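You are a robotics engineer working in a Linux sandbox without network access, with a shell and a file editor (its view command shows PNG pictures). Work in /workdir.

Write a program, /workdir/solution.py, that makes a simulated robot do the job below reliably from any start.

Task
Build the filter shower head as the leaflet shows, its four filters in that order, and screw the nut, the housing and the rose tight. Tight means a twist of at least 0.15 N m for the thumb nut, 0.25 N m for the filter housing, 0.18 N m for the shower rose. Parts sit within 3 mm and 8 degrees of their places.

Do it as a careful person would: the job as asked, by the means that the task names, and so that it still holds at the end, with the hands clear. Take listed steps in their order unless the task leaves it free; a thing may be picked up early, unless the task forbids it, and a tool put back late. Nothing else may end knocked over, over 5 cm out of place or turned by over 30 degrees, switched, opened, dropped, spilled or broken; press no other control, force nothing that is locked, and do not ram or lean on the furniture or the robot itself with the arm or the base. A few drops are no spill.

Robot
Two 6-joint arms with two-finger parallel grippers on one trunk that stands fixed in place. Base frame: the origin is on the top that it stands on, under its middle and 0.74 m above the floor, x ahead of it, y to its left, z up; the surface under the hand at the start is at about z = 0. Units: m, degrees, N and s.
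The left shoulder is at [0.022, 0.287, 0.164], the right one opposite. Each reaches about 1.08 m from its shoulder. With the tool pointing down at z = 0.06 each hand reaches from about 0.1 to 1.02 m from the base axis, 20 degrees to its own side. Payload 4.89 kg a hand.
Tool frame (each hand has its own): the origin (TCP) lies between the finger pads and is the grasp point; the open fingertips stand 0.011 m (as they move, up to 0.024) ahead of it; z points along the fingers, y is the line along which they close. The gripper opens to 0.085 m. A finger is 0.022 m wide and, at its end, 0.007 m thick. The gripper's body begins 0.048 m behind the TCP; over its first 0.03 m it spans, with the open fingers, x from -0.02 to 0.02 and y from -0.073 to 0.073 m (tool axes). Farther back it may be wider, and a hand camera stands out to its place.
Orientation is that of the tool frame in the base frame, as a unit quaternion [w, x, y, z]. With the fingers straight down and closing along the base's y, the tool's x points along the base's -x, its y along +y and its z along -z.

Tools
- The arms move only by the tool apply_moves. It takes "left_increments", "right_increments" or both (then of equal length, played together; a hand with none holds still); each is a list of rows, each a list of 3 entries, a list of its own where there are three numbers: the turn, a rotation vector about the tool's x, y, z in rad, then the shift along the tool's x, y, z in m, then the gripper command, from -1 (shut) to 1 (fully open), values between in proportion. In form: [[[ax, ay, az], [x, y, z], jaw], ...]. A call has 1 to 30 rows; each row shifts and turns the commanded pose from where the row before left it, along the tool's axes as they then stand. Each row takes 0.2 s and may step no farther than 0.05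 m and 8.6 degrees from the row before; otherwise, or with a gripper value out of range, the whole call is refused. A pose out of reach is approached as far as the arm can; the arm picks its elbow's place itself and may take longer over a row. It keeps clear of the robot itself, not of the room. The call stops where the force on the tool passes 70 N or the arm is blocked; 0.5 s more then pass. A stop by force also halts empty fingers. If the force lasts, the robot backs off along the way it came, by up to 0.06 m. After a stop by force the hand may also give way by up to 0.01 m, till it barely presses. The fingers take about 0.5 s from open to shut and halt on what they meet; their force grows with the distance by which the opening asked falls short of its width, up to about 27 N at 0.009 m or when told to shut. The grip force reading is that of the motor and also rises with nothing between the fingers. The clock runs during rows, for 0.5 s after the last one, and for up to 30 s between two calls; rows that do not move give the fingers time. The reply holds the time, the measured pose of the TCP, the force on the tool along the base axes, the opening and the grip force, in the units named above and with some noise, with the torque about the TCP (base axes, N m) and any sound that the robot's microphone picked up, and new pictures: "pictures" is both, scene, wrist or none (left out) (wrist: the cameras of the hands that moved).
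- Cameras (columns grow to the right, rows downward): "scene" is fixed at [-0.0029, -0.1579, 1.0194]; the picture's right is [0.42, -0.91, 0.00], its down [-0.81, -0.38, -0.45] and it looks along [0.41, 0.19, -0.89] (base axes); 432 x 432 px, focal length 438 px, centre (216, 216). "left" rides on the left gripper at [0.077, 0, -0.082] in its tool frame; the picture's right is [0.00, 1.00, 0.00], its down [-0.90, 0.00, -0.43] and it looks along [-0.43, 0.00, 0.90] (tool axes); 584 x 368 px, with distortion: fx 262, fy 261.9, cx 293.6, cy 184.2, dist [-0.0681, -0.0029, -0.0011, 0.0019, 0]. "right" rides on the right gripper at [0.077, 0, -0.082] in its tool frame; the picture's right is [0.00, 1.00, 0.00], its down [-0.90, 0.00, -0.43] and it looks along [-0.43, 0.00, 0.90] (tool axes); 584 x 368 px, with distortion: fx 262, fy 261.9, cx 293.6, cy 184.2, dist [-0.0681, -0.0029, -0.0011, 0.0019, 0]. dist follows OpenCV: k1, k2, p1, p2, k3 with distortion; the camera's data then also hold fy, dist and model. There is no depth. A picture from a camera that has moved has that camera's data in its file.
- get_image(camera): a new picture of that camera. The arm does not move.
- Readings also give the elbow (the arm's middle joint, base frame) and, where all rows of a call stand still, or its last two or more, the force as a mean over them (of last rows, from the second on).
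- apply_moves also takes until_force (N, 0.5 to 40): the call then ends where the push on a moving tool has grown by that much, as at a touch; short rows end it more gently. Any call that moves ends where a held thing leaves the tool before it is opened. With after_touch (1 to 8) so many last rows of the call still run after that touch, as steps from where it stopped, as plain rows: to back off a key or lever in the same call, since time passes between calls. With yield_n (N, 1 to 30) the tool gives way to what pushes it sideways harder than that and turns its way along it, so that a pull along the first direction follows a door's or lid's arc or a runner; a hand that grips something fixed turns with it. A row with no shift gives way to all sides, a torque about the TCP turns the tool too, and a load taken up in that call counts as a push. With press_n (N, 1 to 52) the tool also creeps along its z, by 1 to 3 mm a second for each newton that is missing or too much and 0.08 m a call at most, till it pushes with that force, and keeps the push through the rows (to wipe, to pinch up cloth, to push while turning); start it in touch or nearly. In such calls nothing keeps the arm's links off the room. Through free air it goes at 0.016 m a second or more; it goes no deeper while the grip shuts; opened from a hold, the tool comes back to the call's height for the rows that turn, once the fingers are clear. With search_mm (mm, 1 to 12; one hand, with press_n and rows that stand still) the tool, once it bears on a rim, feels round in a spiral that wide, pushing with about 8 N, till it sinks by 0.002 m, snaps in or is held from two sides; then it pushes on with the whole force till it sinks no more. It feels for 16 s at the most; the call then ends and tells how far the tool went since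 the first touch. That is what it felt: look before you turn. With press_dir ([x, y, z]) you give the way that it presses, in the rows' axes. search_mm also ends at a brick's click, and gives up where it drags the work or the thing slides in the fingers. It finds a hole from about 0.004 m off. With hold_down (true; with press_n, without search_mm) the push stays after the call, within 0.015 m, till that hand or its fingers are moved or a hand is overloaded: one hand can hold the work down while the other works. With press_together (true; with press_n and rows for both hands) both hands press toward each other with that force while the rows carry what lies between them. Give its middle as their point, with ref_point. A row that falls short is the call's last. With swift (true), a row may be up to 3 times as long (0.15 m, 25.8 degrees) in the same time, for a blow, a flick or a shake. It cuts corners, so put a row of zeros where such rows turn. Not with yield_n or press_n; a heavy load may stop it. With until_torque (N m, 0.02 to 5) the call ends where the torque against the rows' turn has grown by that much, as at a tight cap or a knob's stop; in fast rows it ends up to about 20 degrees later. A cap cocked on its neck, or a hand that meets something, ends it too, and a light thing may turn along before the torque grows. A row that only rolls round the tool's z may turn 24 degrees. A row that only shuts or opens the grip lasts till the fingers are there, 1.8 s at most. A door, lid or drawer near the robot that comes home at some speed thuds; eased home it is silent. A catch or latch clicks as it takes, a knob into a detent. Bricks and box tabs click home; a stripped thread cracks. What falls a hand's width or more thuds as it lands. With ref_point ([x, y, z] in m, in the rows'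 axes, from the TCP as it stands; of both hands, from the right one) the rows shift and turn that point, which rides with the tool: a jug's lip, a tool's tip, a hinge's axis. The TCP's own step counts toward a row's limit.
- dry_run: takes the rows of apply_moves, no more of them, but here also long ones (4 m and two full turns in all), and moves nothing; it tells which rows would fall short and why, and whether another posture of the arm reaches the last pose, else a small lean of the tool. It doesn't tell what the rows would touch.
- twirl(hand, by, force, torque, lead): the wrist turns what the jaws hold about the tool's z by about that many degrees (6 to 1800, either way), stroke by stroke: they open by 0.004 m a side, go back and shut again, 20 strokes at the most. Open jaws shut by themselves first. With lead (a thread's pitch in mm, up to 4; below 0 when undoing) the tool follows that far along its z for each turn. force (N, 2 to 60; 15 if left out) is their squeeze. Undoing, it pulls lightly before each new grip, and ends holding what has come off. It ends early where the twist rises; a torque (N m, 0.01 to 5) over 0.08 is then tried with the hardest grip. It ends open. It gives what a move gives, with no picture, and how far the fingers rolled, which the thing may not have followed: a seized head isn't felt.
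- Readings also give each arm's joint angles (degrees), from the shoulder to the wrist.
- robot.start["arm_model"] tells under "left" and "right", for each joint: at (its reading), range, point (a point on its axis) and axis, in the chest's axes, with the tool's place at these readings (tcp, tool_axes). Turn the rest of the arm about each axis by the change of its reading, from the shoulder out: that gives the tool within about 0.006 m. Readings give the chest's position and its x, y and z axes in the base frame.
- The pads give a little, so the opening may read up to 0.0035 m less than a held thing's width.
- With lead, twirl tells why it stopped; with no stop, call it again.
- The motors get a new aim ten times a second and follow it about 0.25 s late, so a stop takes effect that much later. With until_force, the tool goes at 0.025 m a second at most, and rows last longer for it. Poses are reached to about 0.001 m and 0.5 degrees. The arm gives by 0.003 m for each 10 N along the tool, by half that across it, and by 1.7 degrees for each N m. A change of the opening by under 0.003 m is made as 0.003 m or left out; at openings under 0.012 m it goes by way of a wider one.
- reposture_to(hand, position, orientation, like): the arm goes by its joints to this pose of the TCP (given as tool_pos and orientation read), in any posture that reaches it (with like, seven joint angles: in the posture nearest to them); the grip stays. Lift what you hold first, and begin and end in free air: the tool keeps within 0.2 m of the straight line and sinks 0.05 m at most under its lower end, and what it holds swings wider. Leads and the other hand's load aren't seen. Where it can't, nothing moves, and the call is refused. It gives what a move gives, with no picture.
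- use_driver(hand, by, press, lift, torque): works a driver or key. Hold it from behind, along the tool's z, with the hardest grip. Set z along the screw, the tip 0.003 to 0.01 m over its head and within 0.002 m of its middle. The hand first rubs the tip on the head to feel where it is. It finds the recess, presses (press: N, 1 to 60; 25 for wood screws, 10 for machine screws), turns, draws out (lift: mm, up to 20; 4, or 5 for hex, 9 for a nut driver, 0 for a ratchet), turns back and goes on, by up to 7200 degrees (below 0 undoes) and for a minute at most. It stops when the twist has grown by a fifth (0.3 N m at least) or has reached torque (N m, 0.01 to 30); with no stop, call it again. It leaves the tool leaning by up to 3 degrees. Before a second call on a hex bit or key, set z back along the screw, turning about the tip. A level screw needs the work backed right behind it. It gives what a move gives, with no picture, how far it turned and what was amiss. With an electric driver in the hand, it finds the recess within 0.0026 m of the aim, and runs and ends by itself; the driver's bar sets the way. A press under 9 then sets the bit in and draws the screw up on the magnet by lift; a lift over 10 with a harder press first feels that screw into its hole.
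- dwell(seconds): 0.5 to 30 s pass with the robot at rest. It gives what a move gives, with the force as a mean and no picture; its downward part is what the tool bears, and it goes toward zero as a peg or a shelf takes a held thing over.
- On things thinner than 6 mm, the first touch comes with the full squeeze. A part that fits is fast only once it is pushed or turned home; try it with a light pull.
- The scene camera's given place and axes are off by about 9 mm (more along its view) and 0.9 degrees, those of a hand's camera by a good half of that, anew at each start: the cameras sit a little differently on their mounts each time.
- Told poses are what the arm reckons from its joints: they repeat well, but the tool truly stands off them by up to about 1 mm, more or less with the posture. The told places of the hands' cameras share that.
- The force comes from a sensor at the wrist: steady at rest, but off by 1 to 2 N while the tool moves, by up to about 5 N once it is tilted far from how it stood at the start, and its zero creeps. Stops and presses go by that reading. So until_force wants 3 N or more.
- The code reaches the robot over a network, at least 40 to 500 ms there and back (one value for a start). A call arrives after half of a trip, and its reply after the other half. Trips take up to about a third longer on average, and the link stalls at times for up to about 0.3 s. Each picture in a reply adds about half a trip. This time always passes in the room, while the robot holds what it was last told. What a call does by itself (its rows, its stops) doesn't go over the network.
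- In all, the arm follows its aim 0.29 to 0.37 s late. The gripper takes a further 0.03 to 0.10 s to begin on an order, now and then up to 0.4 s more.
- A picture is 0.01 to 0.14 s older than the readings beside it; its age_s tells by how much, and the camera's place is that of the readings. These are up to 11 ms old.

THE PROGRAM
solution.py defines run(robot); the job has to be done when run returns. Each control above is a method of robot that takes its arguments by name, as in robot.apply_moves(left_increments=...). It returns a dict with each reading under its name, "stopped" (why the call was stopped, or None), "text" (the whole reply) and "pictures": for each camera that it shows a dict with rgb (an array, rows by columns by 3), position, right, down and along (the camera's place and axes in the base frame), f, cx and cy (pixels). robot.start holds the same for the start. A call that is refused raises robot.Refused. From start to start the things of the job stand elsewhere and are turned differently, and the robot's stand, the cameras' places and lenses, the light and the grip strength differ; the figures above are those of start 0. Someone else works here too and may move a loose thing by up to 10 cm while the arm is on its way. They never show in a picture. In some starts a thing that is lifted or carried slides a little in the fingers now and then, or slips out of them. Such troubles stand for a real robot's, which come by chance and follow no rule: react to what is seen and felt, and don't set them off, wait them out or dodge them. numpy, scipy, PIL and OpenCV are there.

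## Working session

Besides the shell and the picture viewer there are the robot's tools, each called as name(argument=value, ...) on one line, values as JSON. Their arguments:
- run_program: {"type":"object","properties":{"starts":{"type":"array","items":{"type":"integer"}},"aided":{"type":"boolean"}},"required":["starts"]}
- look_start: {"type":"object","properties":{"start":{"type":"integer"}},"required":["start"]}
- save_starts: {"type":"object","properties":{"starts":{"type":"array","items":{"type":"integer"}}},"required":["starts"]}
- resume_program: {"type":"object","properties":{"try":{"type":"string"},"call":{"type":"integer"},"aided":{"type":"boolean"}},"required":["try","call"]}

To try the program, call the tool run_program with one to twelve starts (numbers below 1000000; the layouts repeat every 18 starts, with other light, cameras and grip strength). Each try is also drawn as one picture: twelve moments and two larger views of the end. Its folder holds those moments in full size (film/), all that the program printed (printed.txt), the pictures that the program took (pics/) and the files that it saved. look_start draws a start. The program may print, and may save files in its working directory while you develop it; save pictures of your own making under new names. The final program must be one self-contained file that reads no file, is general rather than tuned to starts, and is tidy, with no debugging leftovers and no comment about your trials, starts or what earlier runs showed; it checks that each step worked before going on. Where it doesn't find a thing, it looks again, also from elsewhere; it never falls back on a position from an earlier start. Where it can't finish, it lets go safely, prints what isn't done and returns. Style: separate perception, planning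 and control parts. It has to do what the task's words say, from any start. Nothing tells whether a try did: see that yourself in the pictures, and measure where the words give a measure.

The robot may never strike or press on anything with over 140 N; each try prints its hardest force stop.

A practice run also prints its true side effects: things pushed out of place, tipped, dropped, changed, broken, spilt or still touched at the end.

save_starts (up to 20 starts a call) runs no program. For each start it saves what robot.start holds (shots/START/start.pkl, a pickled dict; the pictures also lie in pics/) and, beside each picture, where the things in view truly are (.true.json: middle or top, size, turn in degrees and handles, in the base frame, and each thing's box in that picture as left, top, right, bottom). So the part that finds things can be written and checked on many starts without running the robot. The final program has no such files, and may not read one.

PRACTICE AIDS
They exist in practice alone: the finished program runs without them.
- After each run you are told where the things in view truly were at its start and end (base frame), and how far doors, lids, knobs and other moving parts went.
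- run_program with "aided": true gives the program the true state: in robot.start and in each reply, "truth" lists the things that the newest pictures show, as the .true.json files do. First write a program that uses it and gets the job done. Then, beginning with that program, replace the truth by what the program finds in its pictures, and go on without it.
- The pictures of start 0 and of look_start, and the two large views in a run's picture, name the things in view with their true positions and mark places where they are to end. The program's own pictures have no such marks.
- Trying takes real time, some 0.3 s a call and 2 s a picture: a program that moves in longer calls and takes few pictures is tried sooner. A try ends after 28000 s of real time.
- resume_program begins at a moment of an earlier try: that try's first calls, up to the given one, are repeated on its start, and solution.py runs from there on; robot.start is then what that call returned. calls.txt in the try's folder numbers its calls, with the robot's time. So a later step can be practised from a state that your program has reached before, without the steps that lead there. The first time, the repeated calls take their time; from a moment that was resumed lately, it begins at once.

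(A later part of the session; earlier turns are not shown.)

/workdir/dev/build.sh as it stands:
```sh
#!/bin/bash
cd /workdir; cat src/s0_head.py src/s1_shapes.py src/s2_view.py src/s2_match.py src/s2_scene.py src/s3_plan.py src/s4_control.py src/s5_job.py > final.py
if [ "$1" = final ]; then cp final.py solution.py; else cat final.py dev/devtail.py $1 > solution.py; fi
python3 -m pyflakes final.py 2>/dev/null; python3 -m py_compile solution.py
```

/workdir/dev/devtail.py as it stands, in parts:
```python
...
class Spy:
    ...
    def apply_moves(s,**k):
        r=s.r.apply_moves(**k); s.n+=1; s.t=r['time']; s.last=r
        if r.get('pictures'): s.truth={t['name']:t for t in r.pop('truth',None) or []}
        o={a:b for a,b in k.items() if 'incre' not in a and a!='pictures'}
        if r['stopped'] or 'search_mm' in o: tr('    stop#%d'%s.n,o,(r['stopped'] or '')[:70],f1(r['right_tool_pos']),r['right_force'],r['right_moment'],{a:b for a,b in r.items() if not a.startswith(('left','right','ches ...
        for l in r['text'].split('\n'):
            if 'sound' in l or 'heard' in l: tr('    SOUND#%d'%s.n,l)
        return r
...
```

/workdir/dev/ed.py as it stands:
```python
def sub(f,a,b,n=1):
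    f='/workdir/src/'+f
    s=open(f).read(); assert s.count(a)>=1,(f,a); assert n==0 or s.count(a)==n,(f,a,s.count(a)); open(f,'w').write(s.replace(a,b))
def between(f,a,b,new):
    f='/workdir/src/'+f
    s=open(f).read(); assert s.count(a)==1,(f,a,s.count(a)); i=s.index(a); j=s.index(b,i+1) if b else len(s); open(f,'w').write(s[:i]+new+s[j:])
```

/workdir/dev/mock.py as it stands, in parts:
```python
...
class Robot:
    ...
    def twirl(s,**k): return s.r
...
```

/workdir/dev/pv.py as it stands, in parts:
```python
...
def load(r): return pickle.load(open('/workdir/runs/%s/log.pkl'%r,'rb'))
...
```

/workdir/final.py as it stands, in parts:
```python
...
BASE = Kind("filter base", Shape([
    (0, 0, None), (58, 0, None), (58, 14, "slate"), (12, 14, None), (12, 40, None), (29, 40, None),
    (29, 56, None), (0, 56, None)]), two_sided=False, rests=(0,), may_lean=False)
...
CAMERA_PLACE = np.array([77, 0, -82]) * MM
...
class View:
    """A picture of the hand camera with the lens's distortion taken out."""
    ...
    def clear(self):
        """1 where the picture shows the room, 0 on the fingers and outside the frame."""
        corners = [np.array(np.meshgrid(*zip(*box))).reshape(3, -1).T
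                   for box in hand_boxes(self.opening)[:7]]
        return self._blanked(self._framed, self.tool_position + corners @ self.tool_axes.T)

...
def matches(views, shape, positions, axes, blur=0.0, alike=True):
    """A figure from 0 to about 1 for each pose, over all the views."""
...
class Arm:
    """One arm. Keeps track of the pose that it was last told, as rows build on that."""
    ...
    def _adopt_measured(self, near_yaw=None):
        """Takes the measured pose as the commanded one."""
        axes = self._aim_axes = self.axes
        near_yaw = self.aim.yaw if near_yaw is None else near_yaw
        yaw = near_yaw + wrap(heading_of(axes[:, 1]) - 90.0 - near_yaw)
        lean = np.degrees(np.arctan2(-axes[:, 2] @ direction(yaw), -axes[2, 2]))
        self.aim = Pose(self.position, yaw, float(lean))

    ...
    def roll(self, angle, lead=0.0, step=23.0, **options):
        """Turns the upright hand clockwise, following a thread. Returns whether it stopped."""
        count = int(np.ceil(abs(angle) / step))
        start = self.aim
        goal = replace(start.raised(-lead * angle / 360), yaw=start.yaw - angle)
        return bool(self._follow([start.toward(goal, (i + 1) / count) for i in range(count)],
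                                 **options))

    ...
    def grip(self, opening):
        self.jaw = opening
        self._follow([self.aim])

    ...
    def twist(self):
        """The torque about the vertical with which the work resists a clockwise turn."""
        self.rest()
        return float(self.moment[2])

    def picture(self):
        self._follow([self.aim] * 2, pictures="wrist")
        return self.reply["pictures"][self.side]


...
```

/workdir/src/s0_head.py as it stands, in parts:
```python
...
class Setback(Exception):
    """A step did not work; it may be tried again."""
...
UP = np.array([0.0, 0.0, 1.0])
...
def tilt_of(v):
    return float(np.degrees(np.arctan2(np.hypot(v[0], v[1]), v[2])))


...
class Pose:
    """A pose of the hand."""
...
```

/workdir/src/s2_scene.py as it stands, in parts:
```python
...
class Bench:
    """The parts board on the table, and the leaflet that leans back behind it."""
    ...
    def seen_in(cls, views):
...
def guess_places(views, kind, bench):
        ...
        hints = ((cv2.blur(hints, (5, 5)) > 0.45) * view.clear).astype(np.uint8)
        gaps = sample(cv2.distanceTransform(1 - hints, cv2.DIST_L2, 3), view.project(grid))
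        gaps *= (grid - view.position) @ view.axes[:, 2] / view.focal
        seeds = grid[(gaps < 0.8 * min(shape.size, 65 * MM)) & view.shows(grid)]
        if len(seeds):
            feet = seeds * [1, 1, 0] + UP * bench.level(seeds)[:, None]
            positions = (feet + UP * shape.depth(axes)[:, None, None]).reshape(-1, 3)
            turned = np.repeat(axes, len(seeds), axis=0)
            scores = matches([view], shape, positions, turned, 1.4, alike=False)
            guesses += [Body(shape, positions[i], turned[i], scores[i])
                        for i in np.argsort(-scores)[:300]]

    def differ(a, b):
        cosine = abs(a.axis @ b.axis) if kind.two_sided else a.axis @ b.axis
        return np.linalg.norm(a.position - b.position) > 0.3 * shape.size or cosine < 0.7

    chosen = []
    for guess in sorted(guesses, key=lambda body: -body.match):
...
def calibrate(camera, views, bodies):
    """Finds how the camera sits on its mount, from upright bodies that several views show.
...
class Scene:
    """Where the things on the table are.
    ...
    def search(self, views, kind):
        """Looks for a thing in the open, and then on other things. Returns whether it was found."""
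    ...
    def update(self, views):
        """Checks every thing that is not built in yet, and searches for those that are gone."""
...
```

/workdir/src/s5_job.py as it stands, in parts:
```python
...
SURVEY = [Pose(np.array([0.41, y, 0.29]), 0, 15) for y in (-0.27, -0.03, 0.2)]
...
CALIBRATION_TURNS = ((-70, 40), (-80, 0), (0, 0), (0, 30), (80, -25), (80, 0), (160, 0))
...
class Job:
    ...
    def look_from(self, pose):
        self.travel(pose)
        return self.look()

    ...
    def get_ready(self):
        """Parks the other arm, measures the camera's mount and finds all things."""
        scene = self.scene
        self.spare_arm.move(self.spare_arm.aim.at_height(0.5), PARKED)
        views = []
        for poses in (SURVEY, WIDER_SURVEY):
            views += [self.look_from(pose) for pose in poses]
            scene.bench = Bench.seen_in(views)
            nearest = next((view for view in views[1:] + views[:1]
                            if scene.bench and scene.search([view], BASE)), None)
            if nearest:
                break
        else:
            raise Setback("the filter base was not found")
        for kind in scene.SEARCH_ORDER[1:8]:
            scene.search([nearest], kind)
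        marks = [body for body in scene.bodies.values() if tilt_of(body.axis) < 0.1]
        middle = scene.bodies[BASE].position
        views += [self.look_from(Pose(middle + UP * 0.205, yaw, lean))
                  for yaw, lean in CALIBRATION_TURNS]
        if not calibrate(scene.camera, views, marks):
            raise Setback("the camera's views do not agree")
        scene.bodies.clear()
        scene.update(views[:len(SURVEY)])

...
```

```bash
cd /workdir; ls -la runs/032_start254; cat runs/032_start254/trace.txt runs/032_start254/printed.txt; tail -3 runs/032_start254/calls.txt | cut -c1-200; cat > dev/tv.sh <<'E'
#!/bin/bash
# compact trace view
awk '/twist/{split($0,a," "); t=t" "a[2]; next} {if(t!=""){print "    tw"t; t=""} print}' /workdir/runs/$1*/trace.txt | sed 's/stopped in row \([0-9]*\) (right hand): /r\1 /; s/the force on the tool changed by as m[a-z]*/touch/; s/the torque grew by the amount asked; *t*h*e*/torque/; s/ {}$//' | cut -c1-${2:-190}
E
chmod +x dev/tv.sh; dev/tv.sh 032_start257 | sed -n '17,200p'
```

```text
total 1140
drwxr-xr-x  4 agent agent    4096 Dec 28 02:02 .
drwxr-xr-x 73 agent agent    4096 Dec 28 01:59 ..
-rw-r--r--  1 agent agent     450 Jan  1  1970 calls.txt
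drwxr-xr-x  2 agent agent    4096 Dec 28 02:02 film
-rw-r--r--  1 agent agent 1056062 Jan  1  1970 film.png
drwxr-xr-x  2 agent agent    4096 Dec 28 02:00 pics
-rw-r--r--  1 agent agent       0 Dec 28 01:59 printed.txt
-rw-r--r--  1 agent agent   82653 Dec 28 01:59 solution.py
-rw-r--r--  1 agent agent      16 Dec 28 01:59 trace.txt
get_ready #0 t0
19 42.0 s apply_moves
20 45.1 s apply_moves
21 46.2 s apply_moves
pick #21 t54 sealing ring
  approach L12 [294.3 80.2 23.0] t0 m0.56 T[295.0 80.0 23.0] t0 grip1 yaw-56 lean0 open65 depth9.8
put_down #41 t128
    stop#43 {'until_force': 3} r8 touch [330.6 150.1 32.0] [-0.1, 0.3, 0.6] [0.0, -0.04, 0.02] {'head pan, tilt': [3.9, 48.3]}
pick #45 t138 sealing ring
  approach L14 [329.8 149.3 14.0] t0 m0.74 T[331.0 150.0 14.0] t0 grip0 yaw-11 lean0 open16 depth0.8
    stop#56 {} r1 the force on the tool passed its limit  [329.6 149.5 39.3] [-0.5, -0.3, 3.4] [-0.03, 0.05, 0.03] {'head pan, tilt': [3.9, 48.3], 'stops so far': '1, the hardest at 70 N'}
  !! pick #58 it is not seen in the fingers
put_down #58 t163
    stop#60 {'until_force': 3} r8 touch [330.0 150.2 39.2] [0.0, -0.3, 0.8] [0.05, -0.02, 0.01] {'head pan, tilt': [3.9, 48.3], 'stops so far': '1, the hardest at 70 N'}
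survey #62 t171 sealing ring
  inspect L19 None T[330.0 150.0 14.0] t0 base [325.1 -60.8 12.0] t0 m0.42 T[325.0 -60.0 88.0] t0
  found [330.2 148.7 14.0] t0 m0.65 T[330.0 150.0 14.0] t0
pick #72 t196 sealing ring
  approach L21 [329.6 149.2 14.0] t0 m0.72 T[330.0 150.0 14.0] t0 grip0 yaw34 lean0 open16 depth0.8
  hold L22 [0.4 0.3 23.2] lean0.1 side-0.0 m0.30 T[-0.5 0.5 23.2] t1 w30.7 g0.0
put_on #88 t228
  hold L23 [0.1 -0.4 23.2] lean0.1 side-0.0 m0.29 T[-0.7 0.0 22.8] t1 w30.7 g0.1
  base [324.6 -60.6 12.0] t0 m0.62 T[325.0 -60.0 88.0] t0
  lower True below entry 70.6 over seat 25.4 [-0.1  0.2 -0.1]
  inspect L24 [324.7 -60.7 66.6] t0 m0.27 T[325.0 -59.0 70.0] t0 base [325.1 -61.4 12.0] t0 m0.47 T[325.0 -60.0 88.0] t0
pick #101 t259 strainer
  approach L26 [383.7 62.6 16.0] t0 m0.58 T[384.0 63.0 16.0] t0 grip0 yaw-11 lean0 open52 depth2.5
  hold L27 [0.6 -0.5 21.5] lean0.2 side0.0 m0.53 T[0.0 -0.4 21.2] t0 w39.7 g19.4
put_on #115 t291
  hold L28 [0.4 -0.4 21.5] lean0.2 side-0.0 m0.39 T[-0.1 0.0 21.3] t0 w39.7 g19.2
  base [324.9 -60.2 12.0] t0 m0.59 T[325.0 -60.0 88.0] t0
  lower True below entry 71.7 over seat 12.3 [0.  0.2 0.1]
  inspect L29 [324.7 -60.4 83.5] t0 m0.26 T[325.0 -60.0 84.0] t0 base [325.2 -61.2 12.0] t0 m0.45 T[325.0 -60.0 88.0] t0
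pick #128 t321 fleece filter
  approach L31 [431.8 225.6 20.0] t0 m0.75 T[432.0 226.0 20.0] t0 grip0 yaw-11 lean0 open52 depth6.5
  hold L32 [-0.0 -0.2 16.6] lean-0.0 side-0.0 m0.51 T[-0.5 -0.2 16.3] t0 w39.7 g19.3
put_on #143 t351
  hold L33 [0.4 -0.2 16.6] lean-0.0 side-0.0 m0.46 T[0.2 0.0 16.9] t0 w39.7 g18.7
  base [324.6 -60.1 12.0] t0 m0.53 T[325.0 -60.0 88.0] t0
  lower True below entry 70.2 over seat 5.8 [-0.2  0.2  0. ]
  inspect L34 [325.4 -61.1 95.3] t0 m0.31 T[325.0 -60.0 96.0] t0 base [325.1 -61.5 12.0] t0 m0.48 T[325.0 -60.0 88.0] t0
pick #155 t380 zinc filter
  approach L36 [492.9 25.5 20.0] t0 m0.60 T[493.0 26.0 20.0] t0 grip0 yaw-11 lean0 open52 depth6.5
  hold L37 [0.3 -0.1 17.0] lean-0.0 side0.0 m0.53 T[-0.3 -0.1 17.2] t0 w39.7 g19.2
put_on #170 t410
  hold L38 [-0.1 -0.3 17.0] lean-0.0 side0.0 m0.49 T[-0.1 -0.3 16.6] t0 w39.7 g19.3
  base [324.8 -60.2 12.0] t0 m0.50 T[325.0 -60.0 88.0] t0
  lower True below entry 57.2 over seat 2.8 [-0.7  0.  -0.5]
  inspect L39 [325.1 -60.7 110.8] t0 m0.39 T[325.0 -59.0 112.0] t0 base [325.1 -61.5 12.0] t0 m0.48 T[325.0 -60.0 88.0] t0
pick #184 t440 carbon filter
  approach L41 [363.6 216.7 20.0] t0 m0.63 T[364.0 217.0 20.0] t0 grip0 yaw-11 lean0 open52 depth6.5
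  hold L42 [-0.2 -0.2 17.3] lean0.1 side-0.0 m0.52 T[-0.9 -0.2 17.4] t0 w38.9 g18.9
put_on #200 t471
  hold L43 [-0.6 -0.3 17.3] lean0.1 side-0.0 m0.48 T[-0.3 -0.3 16.8] t0 w38.9 g18.8
  base [324.8 -60.2 12.0] t0 m0.49 T[325.0 -60.0 88.0] t0
  lower True below entry 40.5 over seat 3.5 [-0.3  0.4 -0.4]
  inspect L44 [324.7 -60.6 127.1] t0 m0.31 T[325.0 -60.0 128.0] t0 base [325.3 -61.5 12.0] t0 m0.49 T[325.0 -60.0 88.0] t0
pick #212 t499 ceramic filter
  approach L46 [497.7 193.6 20.0] t0 m0.65 T[498.0 194.0 20.0] t0 grip0 yaw-11 lean0 open52 depth6.5
  hold L47 [-0.4 -0.4 16.0] lean0.3 side-0.0 m0.53 T[-0.7 0.4 15.9] t0 w38.9 g19.1
put_on #226 t528
  hold L48 [-0.7 -0.3 16.0] lean0.3 side0.0 m0.52 T[-1.1 -0.2 15.6] t0 w38.9 g18.9
  base [324.3 -60.1 12.0] t0 m0.52 T[325.0 -60.0 88.0] t0
  lower True below entry 25.8 over seat 2.2 [-0.7  0.   0. ]
  inspect L49 [323.9 -60.4 143.0] t0 m0.48 T[324.0 -60.0 144.0] t0 base [324.6 -61.6 12.0] t0 m0.44 T[325.0 -60.0 88.0] t0
pick #240 t557 thumb nut
  approach L51 [317.8 -329.4 17.5] t0 m0.69 T[318.0 -329.0 18.0] t0 grip0 yaw-11 lean0 open42 depth3.0
  hold L52 [0.2 -0.1 20.9] lean0.2 side0.0 m0.45 T[-0.6 -0.1 21.1] t0 w28.4 g19.3
put_on #253 t584
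  hold L53 [-0.1 -0.5 20.9] lean0.2 side-0.0 m0.53 T[-0.1 0.4 20.5] t0 w28.4 g19.7
  base [324.1 -60.2 12.0] t0 m0.49 T[325.0 -60.0 88.0] t0
    stop#258 {'until_force': 3} r10 touch [324.8 -60.0 187.5] [0.1, 0.6, 0.3] [-0.05, -0.1, 0.01] {'head pan, tilt': [3.9, 48.3], 'stops so far': '1, the hardest at 70 N'}
  lower True below entry 2.9 over seat 9.1 [0.1 0.6 0.3]
  inspect L54 [325.2 -61.2 165.3] t0 m0.63 T[325.0 -60.0 166.0] t0 base [324.9 -61.6 12.0] t0 m0.40 T[325.0 -60.0 88.0] t0
screw_down #263 t605 thumb nut
    tw 0.010 0.000 -0.010
    stop#285 {'until_torque': 0.075} r6 torque [325.0 -60.7 184.9] [-0.5, 2.0, -0.4] [-0.06, -0.06, -0.01] {'head pan, tilt': [3.9, 48.3], 'stops so far': '1, the hardest at 70 N'}
    tw 0.040 0.020 0.030 0.020 0.020 0.020 0.030 0.040 0.040 0.020 0.030 0.030 0.040 0.040 0.060 0.050 0.020 0.020 0.020 0.000 0.010 0.010
    stop#364 {'until_torque': 0.075} r10 torque [325.2 -61.1 177.7] [-0.5, 0.3, -1.0] [0.0, -0.08, -0.08] {'head pan, tilt': [3.9, 48.3], 'stops so far': '1, the hardest at 70 N'}
    tw 0.080 0.150 0.160 0.150 0.150 0.140 0.110 0.060 0.080 0.070 -0.010 0.050 0.230 0.150 0.180 0.190
  inspect L55 [325.1 -62.0 156.7] t0 m0.63 T[325.0 -61.0 157.0] t0 base [325.2 -62.5 12.0] t0 m0.43 T[325.0 -61.0 88.0] t0
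pick #402 t889 filter housing
  approach L57 [425.7 -268.2 39.3] t90 m0.35 T[426.0 -268.0 39.0] t90 grip0 yaw144 lean0 open80 depth14.0
  hold L58 [-0.4 0.8 7.8] lean89.9 side-0.0 m0.26 T[0.4 -0.7 6.8] t90 w53.6 g25.3
put_on #419 t925
  hold L59 [0.4 -0.7 7.8] lean89.9 side0.0 m0.22 T[0.1 -0.3 7.2] t90 w53.6 g24.8
  base [324.6 -61.7 12.0] t0 m0.48 T[325.0 -61.0 88.0] t0
    stop#428 {'until_force': 5} r4 touch [327.6 -66.9 135.4] [-6.7, -1.5, -5.0] [-0.12, 0.07, -0.88] {'head pan, tilt': [3.9, 48.3], 'stops so far': '1, the hardest at 70 N'}
  lower True below entry 85.8 over seat 6.2 [-6.7 -1.5 -5. ]
  inspect L60 [325.5 -62.4 134.9] t0 m0.44 T[325.0 -61.0 135.0] t0 base [325.4 -62.6 12.0] t0 m0.37 T[325.0 -61.0 88.0] t0
screw_down #434 t968 filter housing
    tw 0.030 0.000 0.010 0.000
    stop#461 {'until_torque': 0.125} r24 torque [325.8 -62.8 166.8] [0.4, 0.2, 0.4] [-0.05, -0.08, -0.15] {'head pan, tilt': [3.9, 48.3], 'stops so far': '1, the hardest at 70 N'}
    tw 0.270 0.560
  inspect L61 [326.6 -64.4 127.9] t0 m0.47 T[326.0 -62.0 129.0] t0 base [325.7 -63.7 12.0] t0 m0.36 T[326.0 -62.0 88.0] t0
pick #471 t1061 washer
  approach L63 [294.4 -275.9 23.0] t0 m0.79 T[295.0 -276.0 23.0] t0 grip0 yaw-11 lean0 open44 depth9.0
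  hold L64 [-0.2 0.1 13.8] lean-0.1 side-0.0 m0.28 T[-0.7 0.3 13.5] t0 w31.3 g8.9
put_on #492 t1099
  hold L65 [-0.3 0.0 13.8] lean-0.1 side-0.0 m0.35 T[-0.5 0.3 13.9] t0 w31.3 g8.2
  base [325.2 -62.8 12.0] t0 m0.45 T[326.0 -62.0 88.0] t0
    stop#500 {'until_force': 3} r10 touch [324.4 -62.9 200.3] [0.8, 1.2, -0.4] [-0.05, 0.02, 0.01] {'head pan, tilt': [3.9, 48.3], 'stops so far': '1, the hardest at 70 N'}
  lower True below entry 2.5 over seat 11.5 [ 0.8  1.2 -0.4]
  inspect L66 [325.6 -63.5 172.9] t0 m0.28 T[325.0 -63.0 175.0] t0 base [325.8 -63.6 12.0] t0 m0.39 T[326.0 -62.0 88.0] t0
pick #505 t1124 shower rose
  approach L68 [431.7 -340.5 33.0] t0 m0.41 T[432.0 -340.0 33.0] t0 grip0 yaw-11 lean0 open75 depth19.0
  hold L69 [-1.2 0.2 17.8] lean-0.2 side0.0 m0.19 T[0.7 -0.4 14.1] t0 w57.1 g25.3
put_on #521 t1156
  hold L70 [-1.8 -0.2 17.8] lean-0.2 side-0.0 m0.22 T[0.2 -0.1 14.6] t1 w57.1 g24.9
  base [325.0 -62.8 12.0] t0 m0.44 T[326.0 -62.0 88.0] t0
  lower True below entry 4.9 over seat 5.1 [ 1.  -1.   2.9]
  inspect L71 [325.7 -63.6 202.2] t0 m0.46 T[326.0 -62.0 203.0] t0 base [325.5 -63.6 12.0] t0 m0.41 T[326.0 -62.0 88.0] t0
screw_down #535 t1184 shower rose
    tw 0.010 0.010 0.010 0.010
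    stop#565 {'until_torque': 0.09} r23 torque [325.8 -63.8 210.6] [-0.9, 0.7, 0.0] [-0.08, -0.05, -0.02] {'head pan, tilt': [3.9, 48.3], 'stops so far': '1, the hardest at 70 N'}
    tw 0.060 0.150 0.220 0.340
  inspect L72 [325.6 -64.6 196.8] t0 m0.48 T[325.0 -63.0 198.0] t0 base [325.3 -64.5 12.0] t0 m0.39 T[325.0 -63.0 88.0] t0
```

```bash
cd /workdir && sed -i "s/{a:b for a,b in r.items() if not a.startswith(('left'/{a:b for a,b in r.items() if not a.startswith(('head','stops','left'/" dev/devtail.py; dev/tv.sh 032_start252 150 | sed -n '17,62p'; ls runs/032_start254/pics | head -30; cat runs/032_start254/pics/*right.json | head -c 900
```

```text
pick #21 t51 sealing ring
  approach L11 [296.0 79.8 23.0] t0 m0.72 T[295.0 80.0 23.0] t0 grip1 yaw-34 lean0 open65 depth9.8
put_down #38 t116
    stop#40 {'until_force': 3} r8 touch [340.4 150.2 32.1] [0.7, -0.3, 1.1] [0.08, 0.09, 0.01]
pick #42 t126 sealing ring
  approach L13 [340.7 150.4 14.0] t0 m0.77 T[340.0 151.0 14.0] t0 grip0 yaw-11 lean0 open16 depth0.8
  hold L14 [0.6 -0.3 23.8] lean-0.1 side-0.0 m0.34 T[1.1 -0.0 23.3] t0 w30.3 g0.0
put_on #56 t151
  !! put_on #58 it is not seen in the fingers
put_down #58 t157
survey #62 t166 sealing ring
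  inspect L19 None T[343.0 145.0 14.0] t0 base [326.5 -61.1 12.0] t0 m0.44 T[325.0 -60.0 88.0] t0
  found [345.2 143.9 14.0] t0 m0.63 T[343.0 145.0 14.0] t0
pick #72 t190 sealing ring
  approach L21 [344.3 144.5 14.0] t0 m0.77 T[343.0 145.0 14.0] t0 grip0 yaw-11 lean0 open16 depth0.8
  !! pick #85 it is not seen in the fingers
put_down #85 t214
survey #89 t221 sealing ring
  inspect L26 None T[344.0 145.0 14.0] t0 base [326.7 -61.4 12.0] t0 m0.43 T[325.0 -60.0 88.0] t0
  found [345.7 144.1 14.0] t0 m0.62 T[344.0 145.0 14.0] t0
pick #99 t246 sealing ring
  approach L28 [344.5 144.5 14.0] t0 m0.78 T[344.0 145.0 14.0] t0 grip0 yaw34 lean0 open16 depth0.8
  !! pick #113 it is not seen in the fingers
put_down #113 t272
survey #117 t280 sealing ring
  inspect L33 None T[344.0 145.0 14.0] t0 base [326.4 -61.1 12.0] t0 m0.43 T[325.0 -60.0 88.0] t0
  found [345.8 143.5 14.0] t0 m0.58 T[344.0 145.0 14.0] t0
pick #127 t304 sealing ring
  approach L35 [345.0 144.6 14.0] t0 m0.77 T[344.0 145.0 14.0] t0 grip0 yaw-56 lean0 open16 depth0.8
  !! pick #143 it is not seen in the fingers
put_down #143 t332
survey #148 t340 sealing ring
  inspect L40 None T[345.0 145.0 14.0] t0 base [326.4 -61.2 12.0] t0 m0.45 T[325.0 -60.0 88.0] t0
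  found [346.8 143.8 14.0] t0 m0.61 T[345.0 145.0 14.0] t0
pick #159 t366 sealing ring
  approach L42 [346.2 143.9 14.0] t0 m0.74 T[345.0 145.0 14.0] t0 grip0 yaw79 lean0 open16 depth0.8
  hold L43 [1.3 -1.5 22.8] lean-0.0 side0.0 m0.35 T[-0.3 -1.0 22.4] t0 w31.1 g0.2
put_on #175 t397
  hold L44 [-0.7 -0.1 22.8] lean-0.0 side-0.0 m0.30 T[-0.3 -0.4 21.8] t1 w31.1 g0.0
  base [326.2 -60.6 12.0] t0 m0.62 T[325.0 -60.0 88.0] t0
  lower True below entry 70.5 over seat 25.5 [1.2 0.1 0.7]
  inspect L45 [325.5 -57.6 73.1] t4 m0.28 T[325.0 -60.0 70.0] t0 base [326.7 -61.0 12.0] t0 m0.43 T[325.0 -60.0 88.0] t0
pick #186 t425 strainer
  approach L47 [406.2 118.6 16.0] t0 m0.67 T[405.0 119.0 16.0] t0 grip0 yaw-11 lean0 open52 depth2.5
  hold L48 [0.1 -0.4 20.6] lean-0.1 side0.0 m0.63 T[1.0 -0.4 20.9] t0 w40.0 g21.7
put_on #201 t458
000_left.json
000_left.png
000_right.json
000_right.png
000_scene.json
000_scene.png
004_right.json
004_right.png
006_right.json
006_right.png
009_right.json
009_right.png
012_right.json
012_right.png
014_right.json
014_right.png
017_right.json
017_right.png
019_right.json
019_right.png
022_right.json
022_right.png
024_right.json
024_right.png
027_right.json
027_right.png
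{"position": [0.4661, -0.1436, 0.412], "right": [0.0007, 1.0, 0.0006], "down": [0.9021, -0.0009, 0.4315], "along": [0.4315, 0.0003, -0.9021], "f": 262.0, "cx": 293.6, "cy": 184.2, "fy": 261.9, "dist": [-0.0681, -0.0029, -0.0011, 0.0019, 0], "model": "radial", "age_s": 0.023}{"position": [0.358, -0.2709, 0.3885], "right": [0.0022, 1.0, 0.0044], "down": [0.983, -0.0029, 0.1836], "along": [0.1836, 0.004, -0.983], "f": 262.0, "cx": 293.6, "cy": 184.2, "fy": 261.9, "dist": [-0.0681, -0.0029, -0.0011, 0.0019, 0], "model": "radial", "age_s": 0.04}{"position": [0.3571, -0.0307, 0.3885], "right": [0.0022, 1.0, 0.0019], "down": [0.9829, -0.0025, 0.184], "along": [0.184, 0.0016, -0.9829], "f": 262.0, "cx": 293.6, "cy": 184.2, "fy": 261.9, "dist": [-0.0681, -0.0029, -0.0011, 0.0019, 0], "model": "radial", "age_s": 0.03}{"position": [0.3575, 0.1996, 0.3886], "right": [0.002, 1.0, 0.0021], "down": [0.
```

```bash
cd /workdir && for s in 252 253 256 258; do echo == $s; dev/tv.sh 032_start$s 150 | grep -A14 -E "^screw_down" | grep -E "screw_down|tw |torque|inspect L" | grep -v "^--" | sed 's/ base .*//; s/{.until_torque.: [0-9.]*}//' ; done; dev/tv.sh 032_start258 150 | grep -B6 -A12 -E '!!' | grep -v -E "^    tw|^  base" | head -70
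```

```text
== 252
screw_down #358 t773 thumb nut
    tw 0.010 -0.010 -0.010 0.010 -0.010 -0.010 -0.010 0.000
    stop#420  r19 torque [326.7 -61.1 178.6] [-0.5, -0.1, 0.7] [0.15, -0.03, -0.1]
    tw 0.030 0.050 0.060 0.110 0.100 0.150 0.160 0.210 0.210 0.210 0.200 0.240
  inspect L76 [328.3 -62.8 156.0] t0 m0.64 T[327.0 -61.0 157.0] t0
screw_down #498 t1084 filter housing
    tw -0.030 -0.030 -0.030 -0.040
    stop#528  r23 torque [328.5 -63.9 168.9] [0.7, 1.2, 1.3] [-0.06, 0.0, -0.46]
    tw 0.760
  inspect L85 [330.4 -65.2 128.1] t0 m0.41 T[328.0 -63.0 129.0] t0
  inspect L90 [329.7 -63.0 175.8] t0 m0.35 T[329.0 -63.0 175.0] t0
screw_down #604 t1292 shower rose
    tw -0.040 -0.020 -0.020 -0.040
    stop#633  r23 torque [328.7 -62.4 213.2] [1.3, 0.5, 0.5] [-0.08, 0.03, -0.06]
    tw 0.000 0.040 0.070 0.130 0.230 0.290
  inspect L96 [330.3 -63.1 198.2] t0 m0.47 T[329.0 -63.0 198.0] t0
== 253
screw_down #259 t558 thumb nut
    tw 0.010 0.010 0.000 0.010 0.000 0.010 0.010 0.020
    stop#319  r18 torque [325.2 -62.3 177.2] [0.1, -0.6, 0.2] [0.07, 0.08, -0.06]
    tw 0.040 0.040 0.030 0.080 0.140 -0.070 0.110 0.030 0.080 0.100 0.130 0.160 0.150 0.210 0.170 0.180
  inspect L50 [324.7 -63.8 156.2] t0 m0.67 T[325.0 -62.0 157.0] t0
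screw_down #395 t838 filter housing
    tw 0.030 0.010 0.010 0.010
    stop#424  r24 torque [323.2 -64.5 168.5] [1.4, -0.2, 0.5] [0.09, 0.24, -0.68]
    tw 0.760
  inspect L57 [323.7 -66.6 128.7] t0 m0.46 T[323.0 -65.0 129.0] t0
  inspect L62 [323.2 -66.5 173.2] t0 m0.34 T[323.0 -65.0 175.0] t0
screw_down #499 t1038 shower rose
    tw 0.020 0.010 0.010 0.000
    stop#528  r23 torque [322.5 -64.5 211.9] [0.7, -0.6, 0.2] [0.02, 0.13, -0.12]
    tw 0.140 0.180 0.300
  inspect L68 [321.6 -64.1 198.8] t0 m0.48 T[322.0 -64.0 198.0] t0
== 256
screw_down #265 t566 thumb nut
    tw -0.020 -0.010 -0.010 -0.010 -0.010 0.000 0.000 -0.020
    stop#330  r18 torque [325.1 -62.4 177.8] [-1.6, 2.6, -0.7] [-0.21, 0.13, -0.1] {'head pan, tilt': [-6.2, 56.5]}
    tw -0.050 -0.040 0.020 0.000 -0.030 0.000
    stop#347  r2 torque [326.2 -62.3 178.5] [1.2, 0.8, -1.6] [-0.22, 0.08, -0.17] {'head pan, tilt': [-6.2, 56.5]}
    tw 0.070 0.070 0.090 0.140 0.170 0.250
  inspect L55 [328.0 -64.1 156.5] t0 m0.62 T[327.0 -62.0 157.0] t0
screw_down #397 t841 filter housing
    tw -0.010 -0.010 -0.010 -0.020
    stop#427  r22 torque [326.8 -63.8 169.0] [0.7, 1.6, -0.8] [-0.21, 0.13, -0.17] {'head pan, tilt': [-6.2, 56.5]}
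    tw 0.270 0.580
  inspect L61 [329.7 -66.3 128.0] t0 m0.45 T[328.0 -64.0 129.0] t0
  inspect L66 [328.0 -65.6 172.7] t0 m0.25 T[327.0 -64.0 175.0] t0
screw_down #504 t1042 shower rose
    tw 0.000 -0.010 -0.010 0.000
    stop#537  r23 torque [326.6 -63.1 211.4] [0.4, 0.4, -0.9] [-0.08, 0.11, -0.05] {'head pan, tilt': [-6.2, 56.5]}
    tw 0.060 0.100 0.210 0.280
  inspect L72 [328.2 -63.5 198.1] t0 m0.46 T[328.0 -63.0 198.0] t0
== 258
screw_down #320 t634 thumb nut
    tw -0.010 -0.020 -0.020 -0.010 -0.020 -0.020 -0.010 -0.010
    stop#383  r19 torque [322.8 -61.5 177.2] [-0.2, 0.7, 0.8] [-0.16, 0.03, -0.02]
    tw 0.010 0.010 0.050 0.040 0.040 0.010 0.020 0.070 0.050 0.210 0.130 0.170 0.170 0.160 0.150 0.140
  inspect L62 [322.6 -61.9 156.7] t0 m0.58 T[323.0 -62.0 157.0] t0
  inspect L67 [321.9 -61.9 135.0] t0 m0.41 T[322.0 -62.0 135.0] t0
screw_down #452 t898 filter housing
    tw 0.010 0.000 -0.010 0.000
    stop#484  r24 torque [321.4 -63.1 167.5] [-0.4, 0.5, 1.2] [-0.03, 0.0, -0.63]
    tw 0.730
  inspect L68 [321.4 -63.6 128.6] t0 m0.43 T[321.0 -63.0 129.0] t0
  inspect L73 [320.7 -63.3 173.5] t0 m0.29 T[321.0 -64.0 175.0] t0
screw_down #619 t1186 shower rose
    tw -0.020 -0.020 -0.030 -0.030
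    stop#652  r22 torque [320.7 -63.0 212.7] [-0.6, 0.4, 0.3] [-0.1, -0.02, -0.13]
    tw 0.130 0.170 0.260
  inspect L93 [320.1 -62.3 198.0] t0 m0.46 T[321.0 -63.0 198.0] t0
  hold L49 [-0.5 -0.1 15.4] lean0.0 side-0.0 m0.53 T[-1.4 -0.5 15.5] t0 w39.2 g16.6
  lower True below entry 26.2 over seat 1.8 [ 1.6  0.7 -0.4]
  inspect L50 [324.3 -59.5 143.2] t0 m0.45 T[325.0 -60.0 144.0] t0 base [324.3 -60.5 12.0] t0 m0.42 T[325.0 -60.0 88.0] t0
pick #266 t544 thumb nut
  approach L52 [294.9 -194.4 17.5] t0 m0.69 T[295.0 -195.0 18.0] t0 grip0 yaw-11 lean0 open42 depth3.0
  !! pick #280 the fingers did not close on it
survey #280 t566 thumb nut
  inspect L56 None T[368.0 -199.0 18.0] t0 base [324.2 -60.9 12.0] t0 m0.39 T[325.0 -60.0 88.0] t0
  found [366.8 -197.8 17.5] t0 m0.68 T[368.0 -199.0 18.0] t0
pick #290 t586 thumb nut
  approach L58 [367.3 -198.3 17.5] t0 m0.67 T[368.0 -199.0 18.0] t0 grip0 yaw-79 lean0 open42 depth3.0
  hold L59 [-1.1 -0.6 21.4] lean0.2 side0.0 m0.45 T[-0.9 -0.7 20.1] t0 w28.5 g21.5
put_on #306 t612
  hold L60 [-0.9 0.1 21.4] lean0.2 side0.0 m0.50 T[-0.5 -0.7 20.5] t0 w28.5 g21.3
    stop#314 {'until_force': 3} r10 touch [325.0 -60.4 187.1] [3.0, -1.0, -4.8] [-0.13, -0.13, -0.01]
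  lower True below entry 3.8 over seat 8.2 [ 3.  -1.  -4.8]
  inspect L61 [323.9 -60.2 165.3] t0 m0.63 T[324.0 -60.0 166.0] t0 base [323.3 -61.0 12.0] t0 m0.42 T[324.0 -60.0 88.0] t0
--
  hold L72 [-0.2 0.2 13.7] lean0.2 side-0.0 m0.33 T[-0.4 -0.4 13.0] t0 w31.1 g9.1
  lower True below entry 5.5 over seat 8.5 [-0.3  0.3  0.6]
  inspect L73 [320.7 -63.3 173.5] t0 m0.29 T[321.0 -64.0 175.0] t0 base [321.6 -63.4 12.0] t0 m0.35 T[321.0 -63.0 88.0] t0
pick #532 t1036 shower rose
  approach L75 [377.9 -380.4 33.0] t0 m0.43 T[378.0 -381.0 33.0] t0 grip0 yaw-11 lean0 open75 depth19.0
  !! pick #548 it is not seen in the fingers
put_down #548 t1063
survey #552 t1070 shower rose
  inspect L80 None T[348.0 -349.0 33.0] t0 base [319.9 -61.3 12.0] t0 m0.37 T[321.0 -63.0 88.0] t0
  found [347.8 -348.5 33.0] t0 m0.56 T[348.0 -349.0 33.0] t0
pick #562 t1088 shower rose
  approach L82 [348.3 -348.9 33.0] t0 m0.40 T[348.0 -349.0 33.0] t0 grip0 yaw34 lean0 open75 depth19.0
  !! pick #576 it is not seen in the fingers
put_down #576 t1114
survey #580 t1120 shower rose
  inspect L87 None T[349.0 -349.0 33.0] t0 base [320.5 -62.3 12.0] t0 m0.38 T[321.0 -63.0 88.0] t0
  found [348.4 -348.6 33.0] t0 m0.56 T[349.0 -349.0 33.0] t0
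pick #590 t1138 shower rose
  approach L89 [349.0 -349.1 33.0] t0 m0.43 T[349.0 -349.0 33.0] t0 grip0 yaw-56 lean0 open75 depth19.0
  hold L90 [-0.8 -0.6 14.3] lean0.1 side0.0 m0.14 T[0.1 -1.0 13.3] t0 w57.3 g27.6
put_on #606 t1164
  hold L91 [-1.8 0.2 16.1] lean0.1 side0.0 m0.21 T[-0.4 -0.9 13.5] t0 w57.3 g27.9
    stop#614 {'until_force': 3} r11 touch [319.0 -62.1 219.9] [0.6, 0.9, -0.2] [-0.16, -0.08, -0.01]
  lower True below entry 4.2 over seat 5.8 [ 0.6  0.9 -0.2]
```

```bash
cd /workdir && grep -h SOUND runs/032*/trace.txt | cut -c1-150 | sed 's/#[0-9]*//' | sort | uniq -c; cat > dev/t13.py <<'E'
exec(open('/workdir/dev/pv.py').read())
import json,faulthandler,resource; faulthandler.dump_traceback_later(100,exit=True)
S=Scene(); V=[]
CA=np.array([[0,1,0],[-0.902,0,-0.4315],[-0.4315,0,0.902]]).T
for f in sorted(glob.glob('/workdir/runs/032_start254/pics/*_right.json'))[1:]:
    P=json.load(open(f)); P['rgb']=cv2.imread(f[:-4]+'png')[:,:,::-1]
    R=np.array([P[n] for n in ('right','down','along')]).T@CA.T
    V.append(View(P,np.array(P['position'])-R@CAMERA_PLACE,R,0.085,S.camera))
views=V[:3]; S.bench=Bench.seen_in(views); print(S.bench)
nearest=next(v for v in views[1:]+views[:1] if S.search([v],BASE))
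for k in S.SEARCH_ORDER[1:8]: S.search([nearest],k)
marks=[b for b in S.bodies.values() if tilt_of(b.axis)<0.1]; t0=time.time()
print(calibrate(S.camera,V,marks),S.camera.mount*1000,time.time()-t0)
S.bodies.clear()
f=S.search
def sp(v,k):
    t0=time.time(); r=f(v,k); print(k.name,r,'%.1f s'%(time.time()-t0),resource.getrusage(0).ru_maxrss//1024,'MB',S.bodies[k].position if r else '',flush=True); return r
S.search=sp; S.update(views)
E
python3 dev/t13.py
```

```text
      1     SOUND heard: thud
Bench(middle=array([ 0.32, -0.01]), axes=array([[ 0., -1.],
       [ 1.,  0.]]), half_size=array([0.34, 0.13]), leaflet_foot=np.float64(0.5040000000000003), leaflet_span=(np.float64(-0.19999999999999962), np.float64(0.24200000000000077)))
True [ 1.55 -2.89  9.28 -4.89 -4.94  1.99] 1.9042894840240479
filter base True 0.2 s 385 MB [ 0.28 -0.01  0.01]
thumb nut True 0.7 s 385 MB [ 0.28 -0.13  0.02]
washer True 0.7 s 385 MB [ 0.25 -0.22  0.02]
ceramic filter True 0.7 s 385 MB [0.42 0.31 0.02]
zinc filter True 0.9 s 385 MB [0.38 0.01 0.02]
carbon filter True 1.5 s 432 MB [0.39 0.22 0.02]
sealing ring True 1.4 s 432 MB [0.25 0.13 0.02]
fleece filter True 1.0 s 432 MB [0.26 0.21 0.02]
strainer True 2.6 s 488 MB [0.35 0.11 0.02]
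spare stud True 0.2 s 488 MB [ 0.36 -0.25  0.02]
shower rose True 7.4 s 739 MB [ 0.44 -0.24  0.03]
filter housing True 17.3 s 851 MB [0.44 0.11 0.04]
```

```bash
free -m; cat /sys/fs/cgroup/memory.max /sys/fs/cgroup/memory.events /sys/fs/cgroup/memory.peak 2>/dev/null; ulimit -a | grep -i -E "mem|cpu"; nproc
```

```text
               total        used        free      shared  buff/cache   available
Mem:            3984         328        3427          13         451        3656
Swap:              0           0           0
max locked memory           (kbytes, -l) 8192
max memory size             (kbytes, -m) unlimited
cpu time                   (seconds, -t) unlimited
virtual memory              (kbytes, -v) unlimited
2
```

```bash
cd /workdir && python3 - <<'E'
exec(open('/workdir/dev/ed.py').read())
sub('s2_scene.py','''            scores = matches([view], shape, positions, turned, 1.4, alike=False)
''','''            scores = np.concatenate([
                matches([view], shape, positions[i:i + 5000], turned[i:i + 5000], 1.4, alike=False)
                for i in range(0, len(positions), 5000)])
''')
sub('s5_job.py','''        views += [self.look_from(Pose(middle + UP * 0.205, yaw, lean))
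                  for yaw, lean in CALIBRATION_TURNS]
        if not calibrate(scene.camera, views, marks):
            raise Setback("the camera's views do not agree")
        scene.bodies.clear()
        scene.update(views[:len(SURVEY)])''','''        turns = [Pose(middle + UP * 0.205, yaw, lean) for yaw, lean in CALIBRATION_TURNS]
        if not calibrate(scene.camera, views + [self.look_from(pose) for pose in turns], marks):
            raise Setback("the camera's views do not agree")
        scene.bodies.clear()
        scene.update(views)''')
E
python3 dev/t13.py | tail -3
cat > dev/e21.py <<'E'
def run(robot):
    A=Arm(robot,'right'); A.aim=replace(A.aim,lean=0.0)
    def st():
        A.picture(); T={t['name']:t for t in A.reply['truth']}
        return '%d/%d'%(T['thumb nut']['yaw'],T['filter base']['yaw'])
    def tw(): return ','.join('%.0f'%(A.twist()*100) for _ in range(3))
    A.grip(0); print('start',st(),tw(),A.squeeze,A.joints[-1]); o=[]
    for i in range(22):
        A.roll(2.0); o.append('%s %s'%(tw(),st()))
    print(' | '.join(o)); A.grip(0.04); print('open',st(),tw()); A.grip(0); o=[]
    for i in range(16):
        A.roll(-2.0); o.append('%s %s'%(tw(),st()))
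    print(' | '.join(o))
E
dev/build.sh dev/e21.py
```

```text
spare stud True 0.2 s 415 MB [ 0.36 -0.25  0.02]
shower rose True 6.8 s 471 MB [ 0.44 -0.24  0.03]
filter housing True 14.7 s 498 MB [0.44 0.11 0.04]
```

resume_program(try="032_start257", call=364, aided=true)

```text
start 257: the program ran to its end; ended at 1135 s after 201 calls; force stops 1, the hardest at 70 N; side effects: shower nut is still touched; picture: runs/033_start257/film.png
truly, at the start (base frame, m): sealing ring middle [0.295, 0.08, 0.023], turned -90.0 degrees; strainer middle [0.384, 0.063, 0.016], turned -63.0 degrees; fleece filter middle [0.432, 0.226, 0.02], turned -122.0 degrees; zinc filter middle [0.493, 0.026, 0.02], turned 162.0 degrees; carbon filter middle [0.364, 0.217, 0.02], turned -114.0 degrees; ceramic filter middle [0.498, 0.194, 0.02], turned -84.0 degrees; washer middle [0.295, -0.275, 0.023], turned -90.0 degrees; thumb nut middle [0.318, -0.329, 0.018], turned 49.0 degrees; filter housing middle [0.434, -0.255, 0.039], turned -37.0 degrees; shower rose middle [0.435, -0.336, 0.033], turned 171.0 degrees; shower head leaflet middle [0.651, -0.073, 0.133], turned -89.0 degrees; filter base middle [0.325, -0.06, 0.088], turned -90.0 degrees; shower parts board middle [0.375, -0.06, 0.012], turned -90.0 degrees
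truly, at the end (base frame, m): sealing ring middle [0.325, -0.061, 0.07], turned -155.0 degrees; strainer middle [0.325, -0.061, 0.084], turned -81.0 degrees; fleece filter middle [0.325, -0.061, 0.096], turned -140.0 degrees; zinc filter middle [0.325, -0.061, 0.112], turned 142.0 degrees; carbon filter middle [0.325, -0.061, 0.128], turned -135.0 degrees; ceramic filter middle [0.325, -0.061, 0.144], turned -105.0 degrees; thumb nut middle [0.325, -0.061, 0.157], turned 39.0 degrees; filter housing middle [0.426, -0.268, 0.039], turned -119.0 degrees; shower rose middle [0.435, -0.336, 0.033], turned 171.0 degrees; filter base middle [0.325, -0.061, 0.088], turned -91.0 degrees; shower parts board middle [0.375, -0.06, 0.012], turned -90.0 degrees; shower head leaflet middle [0.651, -0.073, 0.133], turned -89.0 degrees
start 26/-90 6,6,5 24.5 -61.4
9,7,6 24/-90 | 12,10,9 22/-90 | 15,12,9 21/-91 | 17,10,8 19/-91 | 13,10,10 18/-91 | 14,11,7 17/-91 | 16,12,12 16/-91 | 16,13,11 16/-91 | 18,14,10 15/-91 | 15,13,12 15/-91 | 17,11,11 14/-91 | 13,10,10 14/-91 | 12,5,3 14/-91 | 11,9,8 14/-91 | -2,0,-1 13/-91 | 9,4,4 13/-91 | 3,1,2 13/-92 | 0,1,-12 14/-91 | 4,3,5 13/-92 | 15,12,11 13/-92 | 15,4,13 13/-92 | 15,13,2 12/-92
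open 12/-92 1,1,2
1,14,14 12/-92 | 3,-1,-1 12/-92 | -10,-4,-4 13/-92 | -9,-9,-6 14/-92 | -14,-8,-4 15/-92 | -12,-10,-5 17/-92 | -8,-4,-1 19/-91 | -11,0,-7 22/-91 | -3,-3,2 24/-91 | -5,-5,-1 26/-91 | -2,-3,0 28/-91 | -1,0,-2 31/-91 | 0,-3,0 33/-91 | 0,0,0 35/-91 | -2,-2,-2 37/-91 | 0,-1,1 39/-91
```

```bash
cd /workdir && cat > dev/e21.py <<'E'
def run(robot):
    A=Arm(robot,'right'); A.aim=replace(A.aim,lean=0.0)
    def rel():
        A.picture(); T={t['name']:t for t in A.reply['truth']}
        return int(T['thumb nut']['yaw']-T['filter base']['yaw']),int(T['filter base']['yaw'])
    def reset():
        for _ in range(4):
            A.grip(0.038); A.roll(A.joints[-1]*-1-20); A.grip(0)
            r=rel()[0]
            if r>124: break
            A.roll(-(130-r)-5,step=6)
        return rel()
    for name,step,rows,n in (('3x1',3,1,14),('6x1',6,1,8),('12x1',12,1,5),('4x6',4,6,3),('10x3',10,3,3)):
        o=[reset()]
        for i in range(n):
            A.roll(step*rows,step=step+0.01); m=A.moment[2]; o.append('%.0f:%d'%(m*100,rel()[0]))
        A.grip(0.038); print(name,*o,rel())
    for tq in (0.15,0.2,0.3):
        r0=reset(); A.grip(0.038); r=robot.twirl(hand='right',by=120,lead=1.5,torque=tq); A.reply=r; A.jaw=A.opening; A._adopt_measured()
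        print('twirl',tq,r0,rel(),[l for l in r['text'].split('\n') if 'rolled' in l or 'stopped' in l or 'heard' in l])
E
dev/build.sh dev/e21.py
```

```text
(no output)
```

resume_program(try="032_start257", call=364, aided=true)

```text
start 257: the program ran to its end; ended at 1108 s after 165 calls; force stops 0; side effects: none; picture: runs/034_start257/film.png
truly, at the start (base frame, m): sealing ring middle [0.295, 0.08, 0.023], turned -90.0 degrees; strainer middle [0.384, 0.063, 0.016], turned -63.0 degrees; fleece filter middle [0.432, 0.226, 0.02], turned -122.0 degrees; zinc filter middle [0.493, 0.026, 0.02], turned 162.0 degrees; carbon filter middle [0.364, 0.217, 0.02], turned -114.0 degrees; ceramic filter middle [0.498, 0.194, 0.02], turned -84.0 degrees; washer middle [0.295, -0.275, 0.023], turned -90.0 degrees; thumb nut middle [0.318, -0.329, 0.018], turned 49.0 degrees; filter housing middle [0.434, -0.255, 0.039], turned -37.0 degrees; shower rose middle [0.435, -0.336, 0.033], turned 171.0 degrees; shower head leaflet middle [0.651, -0.073, 0.133], turned -89.0 degrees; filter base middle [0.325, -0.06, 0.088], turned -90.0 degrees; shower parts board middle [0.375, -0.06, 0.012], turned -90.0 degrees
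truly, at the end (base frame, m): sealing ring middle [0.324, -0.061, 0.07], turned -155.0 degrees; strainer middle [0.325, -0.061, 0.084], turned -84.0 degrees; fleece filter middle [0.325, -0.061, 0.096], turned -146.0 degrees; zinc filter middle [0.325, -0.061, 0.112], turned 134.0 degrees; carbon filter middle [0.325, -0.061, 0.128], turned -146.0 degrees; ceramic filter middle [0.325, -0.061, 0.144], turned -118.0 degrees; washer middle [0.295, -0.275, 0.023], turned -90.0 degrees; thumb nut middle [0.325, -0.061, 0.157], turned 19.0 degrees; filter housing middle [0.426, -0.268, 0.039], turned -119.0 degrees; shower rose middle [0.435, -0.336, 0.033], turned 171.0 degrees; filter base middle [0.325, -0.061, 0.088], turned -92.0 degrees; shower parts board middle [0.375, -0.06, 0.012], turned -90.0 degrees; shower head leaflet middle [0.651, -0.073, 0.133], turned -89.0 degrees
3x1 (135, -90) 10:132 8:129 14:126 15:123 21:120 25:117 19:114 36:111 45:109 35:109 38:108 34:108 31:107 29:107 (107, -91)
6x1 (128, -91) 14:124 16:119 28:115 34:111 39:108 32:108 15:108 19:107 (107, -91)
12x1 (128, -91) 21:119 40:111 33:108 19:108 44:107 (107, -91)
4x6 (128, -91) 40:111 16:108 21:108 (108, -91)
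10x3 (128, -91) 39:108 41:107 43:107 (107, -92)
twirl 0.15 (128, -92) (117, -92) ['fingers rolled: 5.0', 'stopped: the twist at the wrist rose to the torque asked for']
twirl 0.2 (135, -92) (114, -92) ['fingers rolled: 8.0', 'stopped: the twist at the wrist rose to the torque asked for']
twirl 0.3 (125, -92) (111, -92) ['fingers rolled: 8.0', 'stopped: the twist at the wrist rose to the torque asked for']
```

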